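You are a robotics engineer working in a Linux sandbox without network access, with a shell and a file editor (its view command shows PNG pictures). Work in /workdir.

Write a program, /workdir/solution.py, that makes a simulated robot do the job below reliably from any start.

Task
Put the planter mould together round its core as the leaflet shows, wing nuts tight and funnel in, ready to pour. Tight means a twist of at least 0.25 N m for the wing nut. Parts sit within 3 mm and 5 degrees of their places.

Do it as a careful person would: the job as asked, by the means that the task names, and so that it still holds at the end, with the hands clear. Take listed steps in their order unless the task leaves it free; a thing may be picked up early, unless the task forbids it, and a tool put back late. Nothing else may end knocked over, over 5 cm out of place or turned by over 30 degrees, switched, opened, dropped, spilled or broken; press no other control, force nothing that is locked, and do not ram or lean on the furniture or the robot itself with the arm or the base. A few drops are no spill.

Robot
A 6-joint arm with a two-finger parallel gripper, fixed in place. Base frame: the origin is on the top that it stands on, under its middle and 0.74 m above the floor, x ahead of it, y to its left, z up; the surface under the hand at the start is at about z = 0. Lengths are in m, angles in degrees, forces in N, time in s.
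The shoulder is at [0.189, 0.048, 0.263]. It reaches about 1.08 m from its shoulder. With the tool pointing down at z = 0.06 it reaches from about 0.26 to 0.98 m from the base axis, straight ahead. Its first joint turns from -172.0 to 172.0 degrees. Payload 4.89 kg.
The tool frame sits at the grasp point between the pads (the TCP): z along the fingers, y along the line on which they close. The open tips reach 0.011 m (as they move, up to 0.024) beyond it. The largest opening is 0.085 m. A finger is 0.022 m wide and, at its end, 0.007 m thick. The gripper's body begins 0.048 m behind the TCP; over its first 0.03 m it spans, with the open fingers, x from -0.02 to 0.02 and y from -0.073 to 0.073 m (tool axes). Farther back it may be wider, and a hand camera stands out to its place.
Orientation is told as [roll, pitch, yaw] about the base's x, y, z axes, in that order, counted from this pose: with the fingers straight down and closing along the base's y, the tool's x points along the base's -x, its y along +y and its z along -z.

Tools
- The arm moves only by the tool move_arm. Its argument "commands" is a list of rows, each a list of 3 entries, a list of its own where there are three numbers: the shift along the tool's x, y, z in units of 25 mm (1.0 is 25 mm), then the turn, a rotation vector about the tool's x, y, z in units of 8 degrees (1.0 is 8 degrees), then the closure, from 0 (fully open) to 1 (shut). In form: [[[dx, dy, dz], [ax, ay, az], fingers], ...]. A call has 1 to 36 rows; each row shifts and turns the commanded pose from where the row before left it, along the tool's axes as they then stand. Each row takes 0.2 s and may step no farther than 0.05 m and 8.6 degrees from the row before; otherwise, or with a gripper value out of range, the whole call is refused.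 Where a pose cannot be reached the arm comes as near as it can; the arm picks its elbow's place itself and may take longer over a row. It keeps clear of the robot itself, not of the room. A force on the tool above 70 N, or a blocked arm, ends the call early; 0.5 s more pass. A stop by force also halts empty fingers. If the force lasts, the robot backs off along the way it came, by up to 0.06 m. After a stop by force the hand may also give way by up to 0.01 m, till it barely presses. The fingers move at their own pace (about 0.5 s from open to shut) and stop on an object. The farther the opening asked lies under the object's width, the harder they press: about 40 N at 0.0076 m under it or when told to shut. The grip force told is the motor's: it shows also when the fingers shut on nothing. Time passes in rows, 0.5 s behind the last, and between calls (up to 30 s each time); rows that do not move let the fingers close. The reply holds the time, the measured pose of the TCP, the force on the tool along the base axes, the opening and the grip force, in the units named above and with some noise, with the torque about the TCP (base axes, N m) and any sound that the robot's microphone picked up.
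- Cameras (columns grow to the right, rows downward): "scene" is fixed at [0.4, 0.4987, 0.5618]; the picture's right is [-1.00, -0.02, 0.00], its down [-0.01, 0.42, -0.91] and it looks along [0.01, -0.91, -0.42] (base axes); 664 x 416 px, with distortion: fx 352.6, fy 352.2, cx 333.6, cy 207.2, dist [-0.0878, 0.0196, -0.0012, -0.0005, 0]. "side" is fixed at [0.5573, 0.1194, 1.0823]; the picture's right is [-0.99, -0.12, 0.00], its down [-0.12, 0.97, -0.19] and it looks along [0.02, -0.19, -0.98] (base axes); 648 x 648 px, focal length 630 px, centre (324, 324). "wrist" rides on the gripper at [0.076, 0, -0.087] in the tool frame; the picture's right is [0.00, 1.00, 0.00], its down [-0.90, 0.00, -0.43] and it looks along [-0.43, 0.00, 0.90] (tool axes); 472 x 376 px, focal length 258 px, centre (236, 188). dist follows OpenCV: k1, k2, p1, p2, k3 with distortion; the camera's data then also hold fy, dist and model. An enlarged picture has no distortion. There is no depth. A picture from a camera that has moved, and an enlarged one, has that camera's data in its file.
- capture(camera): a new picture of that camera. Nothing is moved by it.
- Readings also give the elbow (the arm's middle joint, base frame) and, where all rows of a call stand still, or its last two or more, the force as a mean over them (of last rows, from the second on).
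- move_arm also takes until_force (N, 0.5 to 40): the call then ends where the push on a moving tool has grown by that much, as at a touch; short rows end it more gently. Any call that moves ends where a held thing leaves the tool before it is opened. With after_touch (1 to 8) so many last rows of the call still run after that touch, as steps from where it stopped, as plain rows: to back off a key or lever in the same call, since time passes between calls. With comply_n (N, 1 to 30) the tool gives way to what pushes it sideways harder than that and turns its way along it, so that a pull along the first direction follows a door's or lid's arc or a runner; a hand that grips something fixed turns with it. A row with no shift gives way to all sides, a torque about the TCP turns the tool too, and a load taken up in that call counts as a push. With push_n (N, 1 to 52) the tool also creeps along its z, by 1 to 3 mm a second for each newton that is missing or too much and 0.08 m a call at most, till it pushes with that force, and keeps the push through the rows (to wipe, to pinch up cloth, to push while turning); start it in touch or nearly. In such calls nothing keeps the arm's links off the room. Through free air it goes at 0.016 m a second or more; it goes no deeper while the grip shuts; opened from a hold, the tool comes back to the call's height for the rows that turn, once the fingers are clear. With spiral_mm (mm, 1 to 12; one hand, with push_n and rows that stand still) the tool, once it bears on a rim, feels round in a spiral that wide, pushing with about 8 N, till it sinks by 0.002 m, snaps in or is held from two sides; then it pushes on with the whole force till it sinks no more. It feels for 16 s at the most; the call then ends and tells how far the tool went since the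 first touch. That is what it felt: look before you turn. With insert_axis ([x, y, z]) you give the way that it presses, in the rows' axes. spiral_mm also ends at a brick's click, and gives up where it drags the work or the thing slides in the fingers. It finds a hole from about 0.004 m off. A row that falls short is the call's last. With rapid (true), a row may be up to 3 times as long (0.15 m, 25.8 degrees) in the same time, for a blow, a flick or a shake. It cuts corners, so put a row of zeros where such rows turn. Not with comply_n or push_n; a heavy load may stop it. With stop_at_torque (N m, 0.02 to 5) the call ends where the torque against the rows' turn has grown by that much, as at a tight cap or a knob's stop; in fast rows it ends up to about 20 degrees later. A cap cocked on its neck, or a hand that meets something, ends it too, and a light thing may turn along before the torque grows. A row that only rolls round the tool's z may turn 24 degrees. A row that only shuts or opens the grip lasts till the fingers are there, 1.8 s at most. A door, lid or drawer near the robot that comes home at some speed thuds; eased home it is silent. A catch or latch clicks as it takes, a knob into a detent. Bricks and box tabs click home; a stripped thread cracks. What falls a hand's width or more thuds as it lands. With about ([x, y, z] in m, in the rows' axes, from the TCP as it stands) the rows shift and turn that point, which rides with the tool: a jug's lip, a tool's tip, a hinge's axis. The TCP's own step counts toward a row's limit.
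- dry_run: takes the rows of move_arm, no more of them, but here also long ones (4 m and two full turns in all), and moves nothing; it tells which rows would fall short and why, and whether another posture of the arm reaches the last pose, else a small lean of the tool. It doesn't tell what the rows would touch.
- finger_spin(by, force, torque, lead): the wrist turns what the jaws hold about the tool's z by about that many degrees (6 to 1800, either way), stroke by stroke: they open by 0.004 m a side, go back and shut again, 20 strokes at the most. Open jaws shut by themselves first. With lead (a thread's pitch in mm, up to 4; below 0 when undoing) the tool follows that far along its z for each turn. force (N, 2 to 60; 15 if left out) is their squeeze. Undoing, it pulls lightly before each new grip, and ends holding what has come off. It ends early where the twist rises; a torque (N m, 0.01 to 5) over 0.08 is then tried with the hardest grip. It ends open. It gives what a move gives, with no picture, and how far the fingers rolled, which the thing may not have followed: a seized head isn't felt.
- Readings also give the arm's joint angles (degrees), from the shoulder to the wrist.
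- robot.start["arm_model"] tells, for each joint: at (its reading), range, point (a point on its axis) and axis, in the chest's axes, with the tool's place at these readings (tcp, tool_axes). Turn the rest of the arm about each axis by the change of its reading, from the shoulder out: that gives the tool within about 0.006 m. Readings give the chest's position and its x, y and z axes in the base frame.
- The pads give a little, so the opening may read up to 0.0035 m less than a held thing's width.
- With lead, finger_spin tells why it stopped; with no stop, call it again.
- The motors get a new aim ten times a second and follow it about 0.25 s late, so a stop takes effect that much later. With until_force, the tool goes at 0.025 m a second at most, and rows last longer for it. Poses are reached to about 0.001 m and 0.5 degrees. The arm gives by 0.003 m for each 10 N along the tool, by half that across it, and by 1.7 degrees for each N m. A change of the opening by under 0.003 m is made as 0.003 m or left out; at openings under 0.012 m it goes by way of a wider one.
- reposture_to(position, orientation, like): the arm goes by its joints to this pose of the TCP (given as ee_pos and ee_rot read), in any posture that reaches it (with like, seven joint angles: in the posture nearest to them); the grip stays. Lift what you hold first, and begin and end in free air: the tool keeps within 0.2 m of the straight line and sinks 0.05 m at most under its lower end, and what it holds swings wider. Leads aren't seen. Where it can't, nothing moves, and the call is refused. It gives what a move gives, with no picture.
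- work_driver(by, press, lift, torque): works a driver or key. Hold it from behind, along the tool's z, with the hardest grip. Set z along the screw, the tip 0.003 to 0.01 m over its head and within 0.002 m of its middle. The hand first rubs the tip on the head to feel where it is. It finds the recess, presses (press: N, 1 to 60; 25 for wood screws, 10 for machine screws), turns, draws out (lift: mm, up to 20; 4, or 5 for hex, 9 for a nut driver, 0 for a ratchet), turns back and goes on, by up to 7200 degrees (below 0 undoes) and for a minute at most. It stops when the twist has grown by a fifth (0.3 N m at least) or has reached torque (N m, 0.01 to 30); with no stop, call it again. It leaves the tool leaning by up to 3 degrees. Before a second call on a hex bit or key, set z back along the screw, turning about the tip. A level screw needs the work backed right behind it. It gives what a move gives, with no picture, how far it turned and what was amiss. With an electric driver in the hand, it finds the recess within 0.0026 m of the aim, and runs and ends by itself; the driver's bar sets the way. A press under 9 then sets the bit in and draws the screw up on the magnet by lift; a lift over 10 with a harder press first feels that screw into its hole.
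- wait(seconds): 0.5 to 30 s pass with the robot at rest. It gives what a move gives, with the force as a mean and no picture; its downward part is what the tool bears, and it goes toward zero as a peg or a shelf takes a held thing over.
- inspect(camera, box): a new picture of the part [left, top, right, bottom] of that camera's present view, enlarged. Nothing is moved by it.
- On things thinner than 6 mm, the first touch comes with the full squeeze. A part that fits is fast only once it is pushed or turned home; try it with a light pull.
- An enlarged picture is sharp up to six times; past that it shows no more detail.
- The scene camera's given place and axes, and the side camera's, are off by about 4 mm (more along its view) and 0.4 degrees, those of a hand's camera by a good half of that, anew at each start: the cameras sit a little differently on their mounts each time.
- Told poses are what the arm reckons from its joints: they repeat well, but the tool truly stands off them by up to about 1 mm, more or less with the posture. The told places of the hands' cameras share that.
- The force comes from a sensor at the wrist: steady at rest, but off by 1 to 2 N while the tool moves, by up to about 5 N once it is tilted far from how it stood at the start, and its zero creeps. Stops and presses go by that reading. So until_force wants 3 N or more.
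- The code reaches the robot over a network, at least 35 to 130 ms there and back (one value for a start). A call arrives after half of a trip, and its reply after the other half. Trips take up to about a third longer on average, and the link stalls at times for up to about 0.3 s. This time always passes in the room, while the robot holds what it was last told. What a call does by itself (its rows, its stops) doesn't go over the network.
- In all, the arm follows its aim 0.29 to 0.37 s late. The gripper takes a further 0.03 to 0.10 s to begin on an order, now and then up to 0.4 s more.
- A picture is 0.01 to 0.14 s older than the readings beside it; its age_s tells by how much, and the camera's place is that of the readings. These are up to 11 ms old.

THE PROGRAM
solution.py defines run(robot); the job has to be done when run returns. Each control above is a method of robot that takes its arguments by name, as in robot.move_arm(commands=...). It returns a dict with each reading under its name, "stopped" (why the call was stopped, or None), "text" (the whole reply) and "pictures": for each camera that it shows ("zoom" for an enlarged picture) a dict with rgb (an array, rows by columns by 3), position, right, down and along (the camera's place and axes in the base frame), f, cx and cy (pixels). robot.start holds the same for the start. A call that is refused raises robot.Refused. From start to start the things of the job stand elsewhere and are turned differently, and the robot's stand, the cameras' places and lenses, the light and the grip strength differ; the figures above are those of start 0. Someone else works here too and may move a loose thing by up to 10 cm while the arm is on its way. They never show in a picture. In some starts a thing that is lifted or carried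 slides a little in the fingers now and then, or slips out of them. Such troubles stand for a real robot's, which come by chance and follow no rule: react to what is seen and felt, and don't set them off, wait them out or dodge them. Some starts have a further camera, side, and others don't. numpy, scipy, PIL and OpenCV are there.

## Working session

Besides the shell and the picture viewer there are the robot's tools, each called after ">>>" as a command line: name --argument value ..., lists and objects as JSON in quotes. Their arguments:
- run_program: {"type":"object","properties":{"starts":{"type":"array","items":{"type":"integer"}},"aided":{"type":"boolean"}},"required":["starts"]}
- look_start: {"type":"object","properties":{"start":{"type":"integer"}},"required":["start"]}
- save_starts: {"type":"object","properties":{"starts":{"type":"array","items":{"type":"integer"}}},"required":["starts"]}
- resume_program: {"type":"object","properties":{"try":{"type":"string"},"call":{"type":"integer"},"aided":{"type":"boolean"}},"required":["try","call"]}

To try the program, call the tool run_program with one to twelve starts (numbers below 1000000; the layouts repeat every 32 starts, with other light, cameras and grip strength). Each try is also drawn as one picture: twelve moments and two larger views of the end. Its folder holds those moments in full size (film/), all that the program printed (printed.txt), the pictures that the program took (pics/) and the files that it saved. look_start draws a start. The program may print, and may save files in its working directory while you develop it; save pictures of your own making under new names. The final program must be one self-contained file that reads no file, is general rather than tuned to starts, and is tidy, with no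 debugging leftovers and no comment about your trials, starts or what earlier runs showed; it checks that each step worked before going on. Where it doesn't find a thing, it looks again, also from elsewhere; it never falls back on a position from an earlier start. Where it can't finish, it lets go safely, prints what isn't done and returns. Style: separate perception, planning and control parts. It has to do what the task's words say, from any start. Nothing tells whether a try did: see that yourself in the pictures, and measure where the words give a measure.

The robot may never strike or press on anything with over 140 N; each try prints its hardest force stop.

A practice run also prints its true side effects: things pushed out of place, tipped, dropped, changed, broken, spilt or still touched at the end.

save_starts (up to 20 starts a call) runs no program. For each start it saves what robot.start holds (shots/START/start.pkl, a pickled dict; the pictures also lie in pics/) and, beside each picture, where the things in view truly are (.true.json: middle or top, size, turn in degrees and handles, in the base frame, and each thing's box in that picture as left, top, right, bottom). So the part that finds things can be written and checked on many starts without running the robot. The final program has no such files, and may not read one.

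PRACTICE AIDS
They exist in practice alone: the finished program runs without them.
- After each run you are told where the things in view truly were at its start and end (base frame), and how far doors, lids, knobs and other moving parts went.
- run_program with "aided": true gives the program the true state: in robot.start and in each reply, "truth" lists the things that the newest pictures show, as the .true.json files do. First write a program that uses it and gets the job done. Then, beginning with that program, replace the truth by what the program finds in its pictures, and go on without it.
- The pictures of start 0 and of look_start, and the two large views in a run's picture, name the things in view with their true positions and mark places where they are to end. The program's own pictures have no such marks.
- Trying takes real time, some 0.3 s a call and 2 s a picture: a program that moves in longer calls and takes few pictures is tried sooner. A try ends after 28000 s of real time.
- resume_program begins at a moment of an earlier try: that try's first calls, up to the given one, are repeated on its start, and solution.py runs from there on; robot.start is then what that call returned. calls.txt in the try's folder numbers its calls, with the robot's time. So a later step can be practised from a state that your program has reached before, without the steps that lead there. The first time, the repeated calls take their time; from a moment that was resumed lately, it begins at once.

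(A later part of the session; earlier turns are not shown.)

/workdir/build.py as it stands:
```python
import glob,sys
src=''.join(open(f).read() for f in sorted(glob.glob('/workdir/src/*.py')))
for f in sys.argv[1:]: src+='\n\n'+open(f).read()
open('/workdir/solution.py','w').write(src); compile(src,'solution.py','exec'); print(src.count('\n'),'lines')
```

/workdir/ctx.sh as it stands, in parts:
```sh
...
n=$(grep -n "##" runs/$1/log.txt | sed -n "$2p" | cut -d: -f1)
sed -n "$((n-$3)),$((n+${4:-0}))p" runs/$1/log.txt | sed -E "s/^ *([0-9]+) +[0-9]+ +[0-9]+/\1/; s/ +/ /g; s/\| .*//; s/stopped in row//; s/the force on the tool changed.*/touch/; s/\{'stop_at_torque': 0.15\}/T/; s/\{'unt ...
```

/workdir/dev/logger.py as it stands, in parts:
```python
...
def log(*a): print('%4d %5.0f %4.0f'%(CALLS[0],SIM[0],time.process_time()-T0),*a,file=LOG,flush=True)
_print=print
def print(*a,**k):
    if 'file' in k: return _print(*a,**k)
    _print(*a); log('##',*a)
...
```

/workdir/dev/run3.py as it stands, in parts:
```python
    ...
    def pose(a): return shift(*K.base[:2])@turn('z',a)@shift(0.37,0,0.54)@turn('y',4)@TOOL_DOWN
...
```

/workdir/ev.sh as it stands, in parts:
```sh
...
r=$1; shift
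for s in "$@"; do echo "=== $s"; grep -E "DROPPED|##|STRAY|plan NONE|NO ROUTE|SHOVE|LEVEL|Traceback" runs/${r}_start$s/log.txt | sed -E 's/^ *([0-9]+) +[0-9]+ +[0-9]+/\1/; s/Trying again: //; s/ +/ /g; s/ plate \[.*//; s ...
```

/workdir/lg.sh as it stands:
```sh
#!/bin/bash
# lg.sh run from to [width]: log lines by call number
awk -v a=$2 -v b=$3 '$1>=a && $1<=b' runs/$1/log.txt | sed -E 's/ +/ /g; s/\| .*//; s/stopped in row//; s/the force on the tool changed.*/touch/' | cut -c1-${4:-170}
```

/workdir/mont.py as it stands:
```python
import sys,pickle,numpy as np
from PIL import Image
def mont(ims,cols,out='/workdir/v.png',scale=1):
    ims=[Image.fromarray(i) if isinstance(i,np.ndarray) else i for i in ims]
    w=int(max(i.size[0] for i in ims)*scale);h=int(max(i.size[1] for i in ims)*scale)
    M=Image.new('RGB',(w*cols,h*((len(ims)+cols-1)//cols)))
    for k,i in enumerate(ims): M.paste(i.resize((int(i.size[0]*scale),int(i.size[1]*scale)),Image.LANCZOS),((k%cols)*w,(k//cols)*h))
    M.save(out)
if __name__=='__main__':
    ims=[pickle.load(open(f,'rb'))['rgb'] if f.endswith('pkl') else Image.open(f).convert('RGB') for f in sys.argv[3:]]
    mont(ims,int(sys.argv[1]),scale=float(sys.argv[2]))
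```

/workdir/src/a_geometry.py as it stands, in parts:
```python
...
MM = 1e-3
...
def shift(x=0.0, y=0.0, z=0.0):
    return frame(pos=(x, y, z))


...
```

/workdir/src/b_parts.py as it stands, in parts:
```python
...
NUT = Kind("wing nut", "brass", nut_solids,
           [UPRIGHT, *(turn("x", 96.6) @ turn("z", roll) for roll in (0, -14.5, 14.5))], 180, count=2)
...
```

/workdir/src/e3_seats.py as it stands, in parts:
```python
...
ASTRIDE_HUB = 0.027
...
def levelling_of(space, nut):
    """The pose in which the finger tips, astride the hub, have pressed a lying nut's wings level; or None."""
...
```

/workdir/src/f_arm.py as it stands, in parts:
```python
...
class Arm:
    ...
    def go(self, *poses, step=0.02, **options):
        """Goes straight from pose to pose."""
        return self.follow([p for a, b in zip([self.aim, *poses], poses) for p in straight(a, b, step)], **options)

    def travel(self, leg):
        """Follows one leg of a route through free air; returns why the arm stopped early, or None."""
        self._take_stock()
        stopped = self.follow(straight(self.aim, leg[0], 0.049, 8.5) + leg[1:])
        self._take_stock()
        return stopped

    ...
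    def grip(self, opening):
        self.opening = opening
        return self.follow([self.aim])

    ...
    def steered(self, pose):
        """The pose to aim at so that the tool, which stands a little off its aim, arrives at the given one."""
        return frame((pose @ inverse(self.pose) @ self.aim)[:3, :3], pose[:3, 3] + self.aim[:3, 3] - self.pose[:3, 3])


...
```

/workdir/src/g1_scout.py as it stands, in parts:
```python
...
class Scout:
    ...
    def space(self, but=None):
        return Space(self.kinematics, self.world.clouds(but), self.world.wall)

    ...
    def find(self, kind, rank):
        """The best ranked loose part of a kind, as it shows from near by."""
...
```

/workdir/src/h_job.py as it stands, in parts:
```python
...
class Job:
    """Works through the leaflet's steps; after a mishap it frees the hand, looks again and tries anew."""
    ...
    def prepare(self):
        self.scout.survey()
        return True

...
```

```bash
cd /workdir; cp -r src snap/src_028
bash lg.sh 028_start1072 40 112 165 | grep -v "observed\| rec -" | head -70; ls runs/028_start1072/plan* | head -3
```

```text
 44 54 21 see [189. -68. 0.] 0.45 True tilt 20
 49 68 23 see [535. 992. 0.] 0.45 True tilt 20
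 52 73 23 see [288. 592. 37.] 0.5 True tilt 0
 54 76 23 see [288. 592. 37.] 0.22 True tilt 0
 56 80 23 see [288. 592. 37.] 0.22 True tilt 0
 58 85 23 see [288. 592. 37.] 0.22 True tilt 0
 59 85 24 calib 0.96 [ 2.4 0.49 -0.44 0. 0. 0.17] [-2.38 1.38 -3.15 -0.05 0.68 -3.42 -0.76]
 59 85 24 align [-1. 0.7 0. ] [ 75.64 0.12 -86.33]
 59 85 24 leaflet leaf@-138,524,132 y87 r0 wall 180.0 0.244 
 59 85 24 == ADVANCE foot piece rss 346
 60 89 24 see [ 66. 356. 13.] 0.28 True tilt 0
 61 89 24 fit o023 observe clam 0.94 [1.1 0.4 0.1 0. 0. 0.1]
 61 89 24 fit o024 observe coll 0.91 [ 1.5 -0.6 -0. 0. 0. 0. ]
 61 89 24 fit o025 observe funn 0.99 [4. 2. 0.1 0. 0. 0. ]
 62 89 25 rec o026 0.91 foot@69,358,15 y-2 r0 like 0.99
 65 89 27 plan width 50 slant 0 tilt 0>0 final effort 28
 67 97 27 fit o028 pick foot 0.80/0.80 [-0.6 0.3 0.7 0. 0. -0.1]
 68 99 27 mv 7 {'until_force': 8} z52.3 off [ 0.4 -0.9 -0.2 -0.3 0.1 0.1] F [ 0.2 -0.3 -0.1] Tz 0.00 w63.9 q6 1 
 69 101 27 mv 5 {'until_force': 8} z39.8 off [ 0.8 -0.9 0.1 -0.4 0.4 0.2] F [ 0. -0.3 0.2] Tz -0.01 w63.9 q6 1 STOP  5: touch
 70 102 27 mv 1 z39.9 off [ 0.8 -0.9 0.2 -0.4 0.2 0.2] F [-0.1 0. 1.2] Tz -0.01 w64.4 q6 1 
 71 104 27 ## Trying again: the hand met something on its way to the foot piece.
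 71 104 27 == ADVANCE foot piece rss 346
 72 105 28 see [ 69. 358. 15.] 0.28 True tilt 0
 73 105 28 fit o029 observe clam 0.88 [-1.1 0.1 -0.1 0. 0. 0.2]
 73 105 28 fit o030 observe coll 0.90 [0.2 0.3 0. 0. 0. 0. ]
 73 105 28 fit o031 observe funn 0.90 [-0.3 -0.2 -0. 0. 0. 0. ]
 74 105 28 rec o032 0.87 foot@18,371,15 y-2 r0 like 0.99
 77 109 29 see [ 18. 371. 15.] 0.28 True tilt 0
 78 109 30 fit o034 observe clam 0.89 [ 0.3 0.7 0. 0. 0. -0.2]
 78 109 30 fit o035 observe coll 0.96 [0.8 0.3 0.1 0. 0. 0. ]
 79 109 30 rec o036 0.88 foot@18,372,15 y-2 r0 like 0.99
 81 109 32 plan width 50 slant 0 tilt 0>0 final effort 27
 83 115 33 fit o038 pick foot 0.85/0.85 [-0.4 0.3 0.3 0. 0. -0. ]
 84 118 33 mv 7 {'until_force': 8} z52.4 off [ 0.9 -1. 0. -0.4 -0. 0. ] F [ 0.1 -0.8 0.2] Tz 0.01 w63.9 q6 -35 
 85 120 33 mv 6 {'until_force': 8} z32.4 off [ 0.8 -1.3 0. -0.2 0.2 0.1] F [ 0.3 -0.6 0.1] Tz 0.00 w63.9 q6 -35 
 86 121 33 mv 1 z32.8 off [ 0.8 -1.4 0.4 -0.2 0.2 0.1] F [ 0.5 0.5 -0.1] Tz -0.01 w50.0 q6 -35 
 89 127 33 mv 11 z192.8 off [-0.3 0.9 0.8 0.1 0.1 -0.1] F [ 0.1 -0.1 0.2] Tz -0.02 w0.0 q6 -41 STOP  8: the held thing left the tool; the commande
 89 127 33 ## Trying again: stopped on the way:  8: the held thing left the tool; the commanded pose is now the measured one.
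 89 127 33 == ADVANCE foot piece rss 346
 90 129 34 see [209. 566. 16.] 0.33 True tilt 0
 92 129 34 stray_at foot piece [ 59. 663. 16.] 
 93 133 34 see [ 59. 663. 16.] 0.2726102609828666 True tilt 20
 95 135 35 see [ 59. 663. 16.] 0.2726102609828666 True tilt 28
 97 138 35 see [ 79. 699. 37.] 0.2726102609828666 True tilt 0
 100 148 35 see [ 78. 701. 36.] 0.2726102609828666 True tilt 0
 101 148 42 STRAY o040 4 0.92 foot@64,702,29 y-43 r0 tilt 137 middle [ 78. 704. 36.]
 102 157 43 mv 1 z214.5 off [-0.2 0.2 0.3 -0. 0.1 0.1] F [0.5 0. 0.2] Tz 0.00 w64.8 q6 154 
 102 157 43 see [ 64. 702. 29.] 0.28 True tilt 0
 103 157 43 plan NONE 0
 103 157 43 ## Trying again: there is no way to take the foot piece.
 103 157 43 == ADVANCE foot piece rss 390
 104 162 43 see [ 64. 702. 29.] 0.28 True tilt 0
 105 162 44 plan NONE 0
 105 162 44 ## Trying again: there is no way to take the foot piece.
 105 162 44 == ADVANCE foot piece rss 390
 106 167 44 see [ 64. 702. 29.] 0.28 True tilt 0
 107 167 44 plan NONE 0
 107 167 44 ## Trying again: there is no way to take the foot piece.
 107 167 44 == ADVANCE foot piece rss 390
 108 171 45 see [ 64. 702. 29.] 0.28 True tilt 0
 109 171 45 plan NONE 0
 109 171 45 ## Trying again: there is no way to take the foot piece.
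 109 171 45 == ADVANCE foot piece rss 390
 110 174 45 see [ 64. 702. 29.] 0.28 True tilt 20
 111 174 46 plan NONE 0
 111 174 46 ## Trying again: there is no way to take the foot piece.
 111 174 46 == ADVANCE foot piece rss 390
 112 176 46 see [ 64. 702. 29.] 0.28 True tilt 28
runs/028_start1072/plan043.pkl
```

```bash
cd /workdir; python3 t_nutpick.py 028 | awk '$2>2 || $NF!="ok"'; grep -c LEVEL runs/028_*/log.txt | tr '\n' ' '; grep -h "TIGHT" runs/028_*/log.txt | awk '{printf "%s/%s ", $5,$6}'
```

```text
roll 14 028_start1058 tilt 24 slant 73 up 0.0 w   the wing nut lies otherwise than 
roll 14 028_start1058 tilt 44 slant 53 up 1.9 w 41.5 ok
roll 14 028_start1063 tilt 22 slant 74 up 0.0 w   the wing nut lies otherwise than 
roll 15 028_start1063 tilt 26 slant 71 up 3.2 w 41.6  the wing nut slipped out of the f
roll 15 028_start1082 tilt 22 slant 75 up 2.7 w 41.7  the wing nut slipped out of the f
roll 15 028_start1085 tilt 24 slant 73 up 3.3 w 41.6 ok
roll 15 028_start1061 tilt 16 slant 81 up 3.1 w 41.6 ok
roll 15 028_start1060 tilt 20 slant 77 up 3.3 w 41.5 ok
roll 15 028_start1086 tilt 10 slant 87 up 3.0 w 41.1 ok
roll 15 028_start1057 tilt 12 slant 85 up 3.2 w 41.6 ok
roll 15 028_start1058 tilt 12 slant 85 up 1.9 w 42.2  the wing nut slipped out of the f
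roll 16 028_start1063 tilt 24 slant 72 up 3.1 w 41.6  the wing nut slipped out of the f
roll 16 028_start1078 tilt 18 slant 79 up 3.0 w 41.6 ok
roll 16 028_start1085 tilt 6 slant 91 up 0.0 w   the wing nut lies otherwise than 
runs/028_start1036/log.txt:0 runs/028_start1057/log.txt:3 runs/028_start1058/log.txt:6 runs/028_start1060/log.txt:3 runs/028_start1061/log.txt:3 runs/028_start1063/log.txt:3 runs/028_start1072/log.txt:0 runs/028_start1074/log.txt:2 runs/028_start1078/log.txt:3 runs/028_start1082/log.txt:3 runs/028_start1085/log.txt:3 runs/028_start1086/log.txt:3 True/0.52 False/0.06 True/0.50 True/0.54 True/0.49 False/0.03 True/0.56 False/0.04 True/0.61 True/0.65 True/0.53 True/0.63 True/0.58 True/0.57 True/0.47 True/0.55 True/0.58 True/0.62 True/0.56 False/0.05 True/0.64 True/0.58 True/0.58 True/0.66 True/0.63 True/0.53 
```

```bash
cd /workdir; for s in 1061 1074; do echo == $s; awk '/LEVEL/{n=12} n-->0' runs/028_start$s/log.txt | grep -v "observed\|ADVANCE\| see \|fit o" | sed -E 's/ +/ /g; s/stopped in row//; s/the force on the tool changed.*/touch/; s/off \[[^]]*\]//' | cut -c1-110 | head -22; done; python3 mont.py 2 1 runs/028_start1072/o04[0-3]_stray.jpg
```

```text
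== 1061
 372 537 61 LEVEL
 373 539 61 mv 1 z192.5  F [ 0.2 0. -0.2] Tz 0.00 w26.7 q6 -25 
 375 548 61 mv 8 {'until_force': 6} z45.9  F [0.2 0. 0.9] Tz 0.00 w26.7 q6 136 
 376 551 61 mv 10 {'until_force': 4} z35.7  F [0.2 0.4 1. ] Tz 0.01 w26.7 q6 136 STOP  10: touch
 380 555 62 rec o102 0.74 wing@418,-639,8 y-118 r2 like 0.89
 380 555 62 LEVEL
 381 556 62 mv 1 z192.7  F [ 0.4 0.4 -0.1] Tz -0.01 w26.7 q6 124 
 383 560 62 mv 8 {'until_force': 6} z46.5  F [0.2 0.5 0.3] Tz 0.01 w26.7 q6 137 
 384 563 62 mv 10 {'until_force': 4} z35.8  F [-0.1 0.7 1. ] Tz 0.01 w26.7 q6 136 STOP  10: touch
 388 568 63 rec o104 0.82 wing@420,-636,8 y-118 r3 like 0.93
 388 568 63 LEVEL
 389 569 63 mv 1 z179.9  F [-0.7 1.3 0.6] Tz -0.06 w26.7 q6 81 
 391 574 63 mv 8 {'until_force': 6} z46.0  F [ 0.3 -0.4 1. ] Tz 0.01 w26.7 q6 137 
 392 577 63 mv 10 {'until_force': 4} z36.0  F [0.3 0. 0.6] Tz -0.01 w26.7 q6 137 STOP  10: touch
 396 581 64 rec o106 0.28 core@604,-905,17 y74 r1 like 0.84
 397 581 65 rec o107 0.82 wing@418,-640,8 y-118 r2 like 0.91
 397 581 66 plan width 42 slant 81 tilt 16>81 final effort 254
 400 593 67 mv 8 {'until_force': 8} z45.3  F [-0.6 0.5 1.1] Tz 0.00 w55.4 q6 -47 
== 1074
 273 404 56 LEVEL
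 274 407 56 mv 1 z192.1  F [-0.5 0.7 0.1] Tz -0.03 w26.7 q6 -55 
 276 411 56 mv 8 {'until_force': 6} z46.4  F [-0.1 0.7 0.4] Tz -0.01 w26.7 q6 -21 
 277 414 56 mv 10 {'until_force': 4} z33.9  F [-0.1 0.3 0.4] Tz -0.01 w26.7 q6 -21 STOP  10: touch
 281 419 57 rec o104 0.78 wing@182,-683,8 y19 r2 like 0.92
 281 419 57 LEVEL
 282 421 57 mv 1 z191.8  F [-0.4 0.3 0.3] Tz -0.03 w26.7 q6 33 
 284 427 57 mv 8 {'until_force': 6} z46.4  F [-0.4 0.1 0.2] Tz -0.01 w26.7 q6 -21 
 285 429 57 mv 10 {'until_force': 4} z33.9  F [-0.3 0.9 2.2] Tz -0.01 w26.7 q6 -20 
 289 437 58 rec o106 0.75 wing@180,-684,8 y20 r1 like 0.94
 289 437 59 plan width 42 slant 85 tilt 12>85 final effort 30
 293 455 59 mv 8 {'until_force': 8} z45.8  F [-0.2 0.1 0.1] Tz -0.03 w55.6 q6 162 
 294 457 59 mv 6 {'until_force': 8} z26.2  F [-0.2 0. 0.4] Tz -0.04 w55.6 q6 161 
```

View /workdir/v.png

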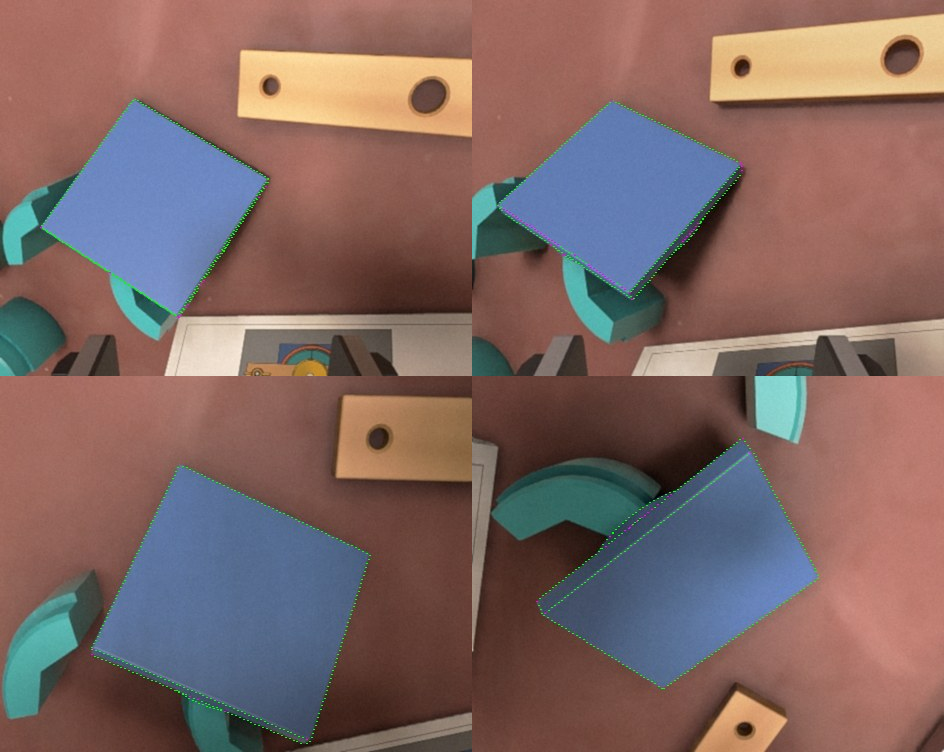

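```bash
cd /workdir; cat > dev/exp_level.py <<'E'
def variant(hand,tool,v):
    arm=hand.arm; arm.grip(ASTRIDE_HUB); hand.scout.travel(shift(z=0.05)@tool,ASTRIDE_HUB)
    arm.go(arm.steered(shift(z=0.008)@tool),step=0.005,until_force=6)
    if v==0:
        arm.go(arm.steered(shift(z=-2*MM)@tool),step=0.6*MM,until_force=3)
    elif v==1:
        arm.go(arm.steered(shift(z=0.3*MM)@tool),step=0.6*MM)
    else:
        arm.go(arm.steered(shift(z=-1*MM)@tool),step=0.6*MM)
    z,F=(arm.pose[2,3]-tool[2,3])*1e3,arm.force[2]
    arm.go(shift(z=0.004)@arm.aim,step=0.2*MM); arm.go(shift(z=0.05)@arm.aim,step=0.008)
    return 'v%d z%.1f F%.1f'%(v,z,F)
def _run(robot):
    job=Job(robot); job.prepare(); sc=job.scout; out=[]
    rank=lambda p:-abs(p.pose[2,0]); part=sc.find(NUT,rank); at=part.centre; rank=lambda p:np.linalg.norm(p.centre-at)
    for v in (0,1,2,0,1,2,0,1,2):
        sc.used_views=[]
        tool=levelling_of(sc.space(but=part),part)
        if tool is None: break
        if abs(part.pose[2,0])<0.12:
            arm=job.arm; arm.grip(ASTRIDE_HUB); t=tool@shift(y=0.03)
            sc.travel(shift(z=0.05)@t,ASTRIDE_HUB); arm.go(shift(z=0.006)@t,step=0.008); arm.go(shift(z=-0.004)@t,step=0.002,until_force=4); arm.go(shift(z=0.05)@t)
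            part=sc.find(NUT,rank); tool=levelling_of(sc.space(but=part),part)
        a=np.degrees(np.arcsin(part.pose[2,0])); txt=variant(job.hand,tool,v)
        part=sc.find(NUT,rank); at=part.centre
        out.append('%s %.0f>%.0f'%(txt,a,np.degrees(np.arcsin(part.pose[2,0]))))
    _print(' | '.join(out))
E
python3 build.py dev/logger.py dev/exp_level.py; python3 - <<'E'
import glob,re,collections
C=collections.Counter(); n=0
for f in sorted(glob.glob('runs/02[0168]_*/log.txt')):
    n+=1; kind=None
    for l in open(f):
        if 'ADVANCE' in l: kind=l.split('ADVANCE')[1].split()[0]
        if '##' in l and ('left the tool' in l or 'slipped out' in l): C[kind]+=1
print(n,C)
E
```

```text
2572 lines
48 Counter({'wing': 15, 'side': 11, 'foot': 5, 'collar': 1})
```

>>> run_program --starts '[5,1,22]' --aided true

```text
start 5: the program ran to its end; ended at 377 s after 147 calls; force stops 0; side effects: none; picture: runs/029_start5/film.png
truly, at the start (base frame, m): clamping plate middle [0.265, -0.504, 0.066], turned -92.0 degrees; foot piece middle [0.183, -0.264, 0.017], turned -85.0 degrees; core middle [0.25, -0.043, 0.03], turned -71.0 degrees; side piece middle [0.295, -0.706, 0.033], turned 121.0 degrees; side piece middle [0.209, -0.824, 0.033], turned -109.0 degrees; side piece middle [0.126, -0.609, 0.033], turned 152.0 degrees; side piece middle [0.135, -0.769, 0.033], turned 94.0 degrees; collar middle [0.36, -0.287, 0.017], turned 131.0 degrees; clamp bar middle [0.385, -0.5, 0.007], turned -90.0 degrees; sprue funnel middle [0.441, -0.071, 0.024], turned -17.0 degrees; wing nut middle [0.121, -0.387, 0.008], turned -167.0 degrees; wing nut middle [0.418, -0.637, 0.008], turned -118.0 degrees
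truly, at the end (base frame, m): clamping plate middle [0.265, -0.504, 0.066], turned -92.0 degrees; foot piece middle [0.183, -0.264, 0.017], turned -85.0 degrees; core middle [0.25, -0.043, 0.03], turned -71.0 degrees; side piece middle [0.295, -0.706, 0.033], turned 121.0 degrees; side piece middle [0.209, -0.824, 0.033], turned -109.0 degrees; side piece middle [0.126, -0.609, 0.033], turned 152.0 degrees; side piece middle [0.135, -0.769, 0.033], turned 94.0 degrees; collar middle [0.36, -0.287, 0.017], turned 131.0 degrees; clamp bar middle [0.385, -0.5, 0.007], turned -90.0 degrees; sprue funnel middle [0.441, -0.071, 0.024], turned -17.0 degrees; wing nut middle [0.12, -0.388, 0.008], turned -166.0 degrees; wing nut middle [0.418, -0.637, 0.008], turned -118.0 degrees; funnel rest middle [0.36, -0.165, 0.012], turned -90.0 degrees
v0 z0.5 F0.6 -16>14 | v1 z0.8 F1.0 14>-16 | v2 z0.5 F9.9 -16>-16 | v0 z0.8 F0.7 -16>15 | v1 z0.4 F1.0 15>-16 | v2 z0.7 F12.2 -16>15 | v0 z0.6 F0.8 15>-16 | v1 z0.6 F1.9 -16>15 | v2 z0.5 F9.4 15>-16

start 1: the program ran to its end; ended at 272 s after 168 calls; force stops 0; side effects: none; picture: runs/029_start1/film.png
truly, at the start (base frame, m): clamping plate middle [0.476, -0.236, 0.066], turned -120.0 degrees; foot piece middle [0.309, -0.039, 0.017], turned -30.0 degrees; core middle [0.328, 0.212, 0.03], turned -27.0 degrees; side piece middle [0.524, -0.454, 0.033], turned 57.0 degrees; side piece middle [0.873, -0.441, 0.033], turned -158.0 degrees; side piece middle [0.619, -0.402, 0.033], turned 164.0 degrees; side piece middle [0.847, -0.225, 0.033], turned -11.0 degrees; collar middle [0.478, 0.052, 0.017], turned -65.0 degrees; clamp bar middle [0.72, -0.237, 0.007], turned 141.0 degrees; sprue funnel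 middle [0.437, 0.247, 0.024], turned 99.0 degrees; wing nut middle [0.711, -0.342, 0.008], turned 169.0 degrees; wing nut middle [0.747, -0.46, 0.008], turned 102.0 degrees; leaflet middle [0.728, 0.085, 0.133], turned -46.0 degrees
truly, at the end (base frame, m): clamping plate middle [0.476, -0.236, 0.066], turned -120.0 degrees; foot piece middle [0.309, -0.039, 0.017], turned -30.0 degrees; core middle [0.328, 0.212, 0.03], turned -27.0 degrees; side piece middle [0.524, -0.454, 0.033], turned 57.0 degrees; side piece middle [0.873, -0.441, 0.033], turned -158.0 degrees; side piece middle [0.619, -0.402, 0.033], turned 164.0 degrees; side piece middle [0.847, -0.225, 0.033], turned -11.0 degrees; collar middle [0.478, 0.052, 0.017], turned -65.0 degrees; clamp bar middle [0.72, -0.237, 0.007], turned 141.0 degrees; sprue funnel middle [0.437, 0.247, 0.024], turned 99.0 degrees; wing nut middle [0.713, -0.343, 0.008], turned 169.0 degrees; wing nut middle [0.747, -0.46, 0.008], turned 102.0 degrees; plaster planter middle [1.075, -0.227, 0.026], turned -45.0 degrees; leaflet middle [0.728, 0.085, 0.133], turned -46.0 degrees
v0 z0.7 F1.2 16>-17 | v1 z0.6 F3.0 -17>16 | v2 z0.8 F2.6 16>16 | v0 z0.7 F0.8 16>-15 | v1 z0.7 F2.0 -15>16 | v2 z0.6 F3.6 16>-15 | v0 z0.8 F0.9 -15>16 | v1 z0.6 F1.9 16>-15 | v2 z0.6 F8.1 -15>16

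start 22: the program ran to its end; ended at 273 s after 157 calls; force stops 0; side effects: none; picture: runs/029_start22/film.png
truly, at the start (base frame, m): clamping plate middle [0.528, -0.198, 0.066], turned 3.0 degrees; foot piece middle [0.749, -0.133, 0.017], turned 77.0 degrees; core middle [0.876, -0.175, 0.03], turned -6.0 degrees; side piece middle [0.621, -0.066, 0.033], turned -3.0 degrees; side piece middle [0.197, -0.17, 0.033], turned 58.0 degrees; side piece middle [0.384, -0.334, 0.033], turned 132.0 degrees; side piece middle [0.353, -0.228, 0.033], turned 143.0 degrees; collar middle [0.765, -0.289, 0.017], turned -179.0 degrees; clamp bar middle [0.589, -0.346, 0.007], turned 21.0 degrees; sprue funnel middle [1.037, -0.277, 0.024], turned 96.0 degrees; wing nut middle [0.2, -0.287, 0.008], turned 84.0 degrees; wing nut middle [0.236, -0.343, 0.008], turned -163.0 degrees
truly, at the end (base frame, m): clamping plate middle [0.528, -0.198, 0.066], turned 3.0 degrees; foot piece middle [0.749, -0.133, 0.017], turned 77.0 degrees; core middle [0.876, -0.175, 0.03], turned -6.0 degrees; side piece middle [0.621, -0.066, 0.033], turned -3.0 degrees; side piece middle [0.197, -0.17, 0.033], turned 58.0 degrees; side piece middle [0.384, -0.334, 0.033], turned 132.0 degrees; side piece middle [0.353, -0.228, 0.033], turned 143.0 degrees; collar middle [0.765, -0.289, 0.017], turned -179.0 degrees; clamp bar middle [0.589, -0.346, 0.007], turned 21.0 degrees; sprue funnel middle [1.037, -0.277, 0.024], turned 96.0 degrees; wing nut middle [0.2, -0.292, 0.008], turned 88.0 degrees; wing nut middle [0.236, -0.343, 0.008], turned -163.0 degrees; plaster planter middle [0.13, -0.55, 0.026], turned 180.0 degrees; plaster planter middle [0.04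, -0.55, 0.026], turned -165.0 degrees
v0 z0.7 F0.3 -14>-16 | v1 z0.5 F0.0 -16>14 | v2 z0.1 F4.4 14>-16 | v0 z0.6 F0.6 -16>14 | v1 z0.6 F6.3 14>-16 | v2 z0.4 F6.6 -16>14 | v0 z0.5 F0.5 14>-16 | v1 z0.6 F0.9 -16>-16 | v2 z0.5 F7.1 -16>14
```

```bash
cd /workdir && ls && wc -l src/*
```

```text
P.pkl
P2.pkl
P3.pkl
build.py
ctx.sh
dev
e.py
ed.py
ev.sh
geo
lg.sh
log.txt
m_scene0.png
m_scene1.png
m_side0.png
m_side1.png
mont.py
o1.txt
o2.txt
pics
plan_all.sh
runs
shots
slips.py
snap
solution.py
src
st.sh
start0
t.py
t2.py
t_1036.py
t_dry.py
t_hue.py
t_inv.py
t_leaf.py
t_list.py
t_nutpick.py
t_out.py
t_plan.py
t_rests.py
t_route.py
t_s2.py
t_shove.py
t_stray.py
t_tr.py
t_why2.py
truthlib.py
v.png
v1.png
v2.png
whyplan.py
whyroute.py
   185 src/a_geometry.py
   169 src/b_parts.py
   320 src/c1_pictures.py
   192 src/c2_recognition.py
   239 src/c3_world.py
    91 src/d_kinematics.py
   178 src/e1_space.py
   184 src/e2_grasps.py
   112 src/e3_seats.py
   129 src/f_arm.py
   192 src/g1_scout.py
   284 src/g2_hand.py
   161 src/h_job.py
  2436 total
```

```bash
cd /workdir && cat src/h_job.py
```

```text
# ======================================================================================
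# The job
# ======================================================================================

class Job:
    """Works through the leaflet's steps; after a mishap it frees the hand, looks again and tries anew."""

    ATTEMPTS = 20

    def __init__(self, robot):
        self.scout, self.seats = Scout(robot), leaflet_steps()
        self.arm, self.world, self.hand = self.scout.arm, self.scout.world, Hand(self.scout)
        self.driver, self.doubted = NutDriver(self.scout), []
        self.start_afresh()

    def start_afresh(self):
        """Forgets the grasps, parts, spots and views that have been tried for the last seat."""
        self.shunned, self.misfits, self.awkward, self.used_spots, self.scout.used_views = [], [], [], [], []
        self.levellings = 0

    @property
    def open_seats(self):
        return [seat for seat in self.seats if seat not in self.world.seated]

    def run(self):
        try:
            self.persist(self.prepare, 6)
            self.start_afresh()
            for seat in self.seats:
                self.persist(lambda: self.advance(seat), self.ATTEMPTS)
                self.start_afresh()
        except Missing as reason:
            print(f"Stopped: {reason}. Not in place: {', '.join(seat.kind.name for seat in self.open_seats)}.")
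        else:
            print("The mould is assembled, the wing nuts are tight and the funnel is in.")
        self.stand_clear()

    def persist(self, action, attempts):
        for _ in range(attempts):
            try:
                if action():
                    return
            except Mishap as mishap:
                print(f"Trying again: {mishap}.")
                self.recover()
        raise Missing("too many attempts failed")

    def prepare(self):
        self.scout.survey()
        return True

    def advance(self, last):
        """Brings a part a step nearer to the first open seat; whether all seats up to the given one are filled."""
        world = self.world
        self.scout.find_plate()
        if world.lost:
            self.clear_up()
        while self.doubted and not world.on_trial:
            world.on_trial = (self.doubted[0], world.seated.pop(self.doubted.pop(0)))
            self.confirm()
        if not world.on_trial:
            self.fetch(self.open_seats[0])
        if world.on_trial and world.on_trial[0].kind is NUT:
            self.driver.screw_down(world.on_trial[0])
        elif world.on_trial:
            self.confirm()
        return not set(self.open_seats) & set(self.seats[:self.seats.index(last) + 1])

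    def clear_up(self):
        """Finds the lost part. One lost at the mould may have knocked what stands free there out of its place."""
        world = self.world
        if np.linalg.norm((world.lost.centre - world.plate.centre)[:2]) < 0.15 and world.lost.kind in (SIDE, COLLAR):
            self.doubted = [seat for seat in world.seated if seat.kind is SIDE]
        self.scout.find_lost()

    def fetch(self, seat):
        """Puts a part into the seat, or down where it can be taken better."""
        world, hand = self.world, self.hand
        part = self.scout.find(seat.kind, self.rank)
        space = self.scout.space(but=part)
        if self.is_canted(part) and self.levellings < 3 and (tool := levelling_of(space, part)) is not None:
            self.levellings += 1
            return hand.level(tool)
        spots = free_spots(world.floor, space, part, self.used_spots[-2:])
        unfit = [pinch for pinch in self.misfits if self.misfits.count(pinch) > 1]
        plan = Planner(space, part, seat.goals(world.plate), spots, self.shunned, unfit).first_transfer()
        if plan is None:
            return self.make_way(part, space)
        grasp, stop = plan
        self.shunned.append(part.pose @ grasp.tool)
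        hand.pick(part, grasp)
        if stop.grasps is not None:
            hand.set_down(stop.pose)
            self.shunned, self.used_spots = [], self.used_spots + [stop.pose[:2, 3]]
            return
        place = inverse(world.plate.pose) @ stop.pose
        try:
            hand.insert(seat, place)
        except Mishap:
            if not hand.gripping and np.linalg.norm((hand.part.pose - stop.pose)[:2, 3]) < 0.03:
                world.on_trial = (seat, place)
            self.misfits += [grasp.pinch] * hand.gripping
            raise
        hand.let_go(grasp.pinch)
        world.on_trial = (seat, place)

    @staticmethod
    def is_canted(part):
        return part.kind is NUT and not part.stray and abs(part.pose[2, 0]) > 0.12

    def make_way(self, part, space):
        """A part that cannot be taken is next planned for with fewer scruples, and after that pushed elsewhere."""
        self.awkward.append(part.centre)
        if not part.stray or self.misfits:
            part.stray, self.misfits = True, []
            return
        stroke = shove_of(space, part, self.world.floor)
        if stroke is None:
            raise Mishap(f"there is no way to take the {part.kind.name}")
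        self.hand.shove(part, *stroke)

    def rank(self, part):
        troubles = sum(np.linalg.norm(part.centre - place) < 0.03 for place in self.awkward)
        in_the_way = np.linalg.norm((part.centre - self.world.plate.centre)[:2]) < 0.1
        return troubles - 2.5 * in_the_way + np.linalg.norm(part.centre - self.arm.pose[:3, 3])

    def confirm(self):
        """Counts the part on trial as seated if it shows in its place, else as lost."""
        world, scout = self.world, self.scout
        for view in range(3):
            if view:
                scout.go_to_see(world.newest.centre, 0.2, used=scout.used_views)
                if not world.locate_mould(scout.eyes.wide(), world.newest):
                    raise Mishap("the mould is not where it was seen")
            scout.used_views.append(apply(self.arm.pose, scout.eyes.mount[:3, 3]))
            part, goal = world.newest, world.newest
            spread = leeway(1.5, 1.5, 1.5, 1.5, 1.5, 2 if part.kind.period else 0)
            shows = locate([part], scout.eyes.close(part.points), spread, world.things())
            if shows and np.linalg.norm(part.centre - goal.centre) < 2.5 * MM and gap(part.pose, goal.pose)[1] < 4:
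                return world.accept(world.on_trial[1])
        world.lost, world.on_trial = goal, None
        raise Mishap(f"the {part.kind.name} does not sit in its place")

    def recover(self):
        if self.hand.holding and self.world.on_trial:
            self.hand.let_go(self.hand.grasp.pinch)
        elif self.hand.holding:
            self.hand.put_back()

    def stand_clear(self):
        try:
            if self.world.plate:
                self.scout.go_to_see(self.world.plate.centre, 0.45)
        except Mishap as mishap:
            print(mishap)


def run(robot):
    Job(robot).run()
```

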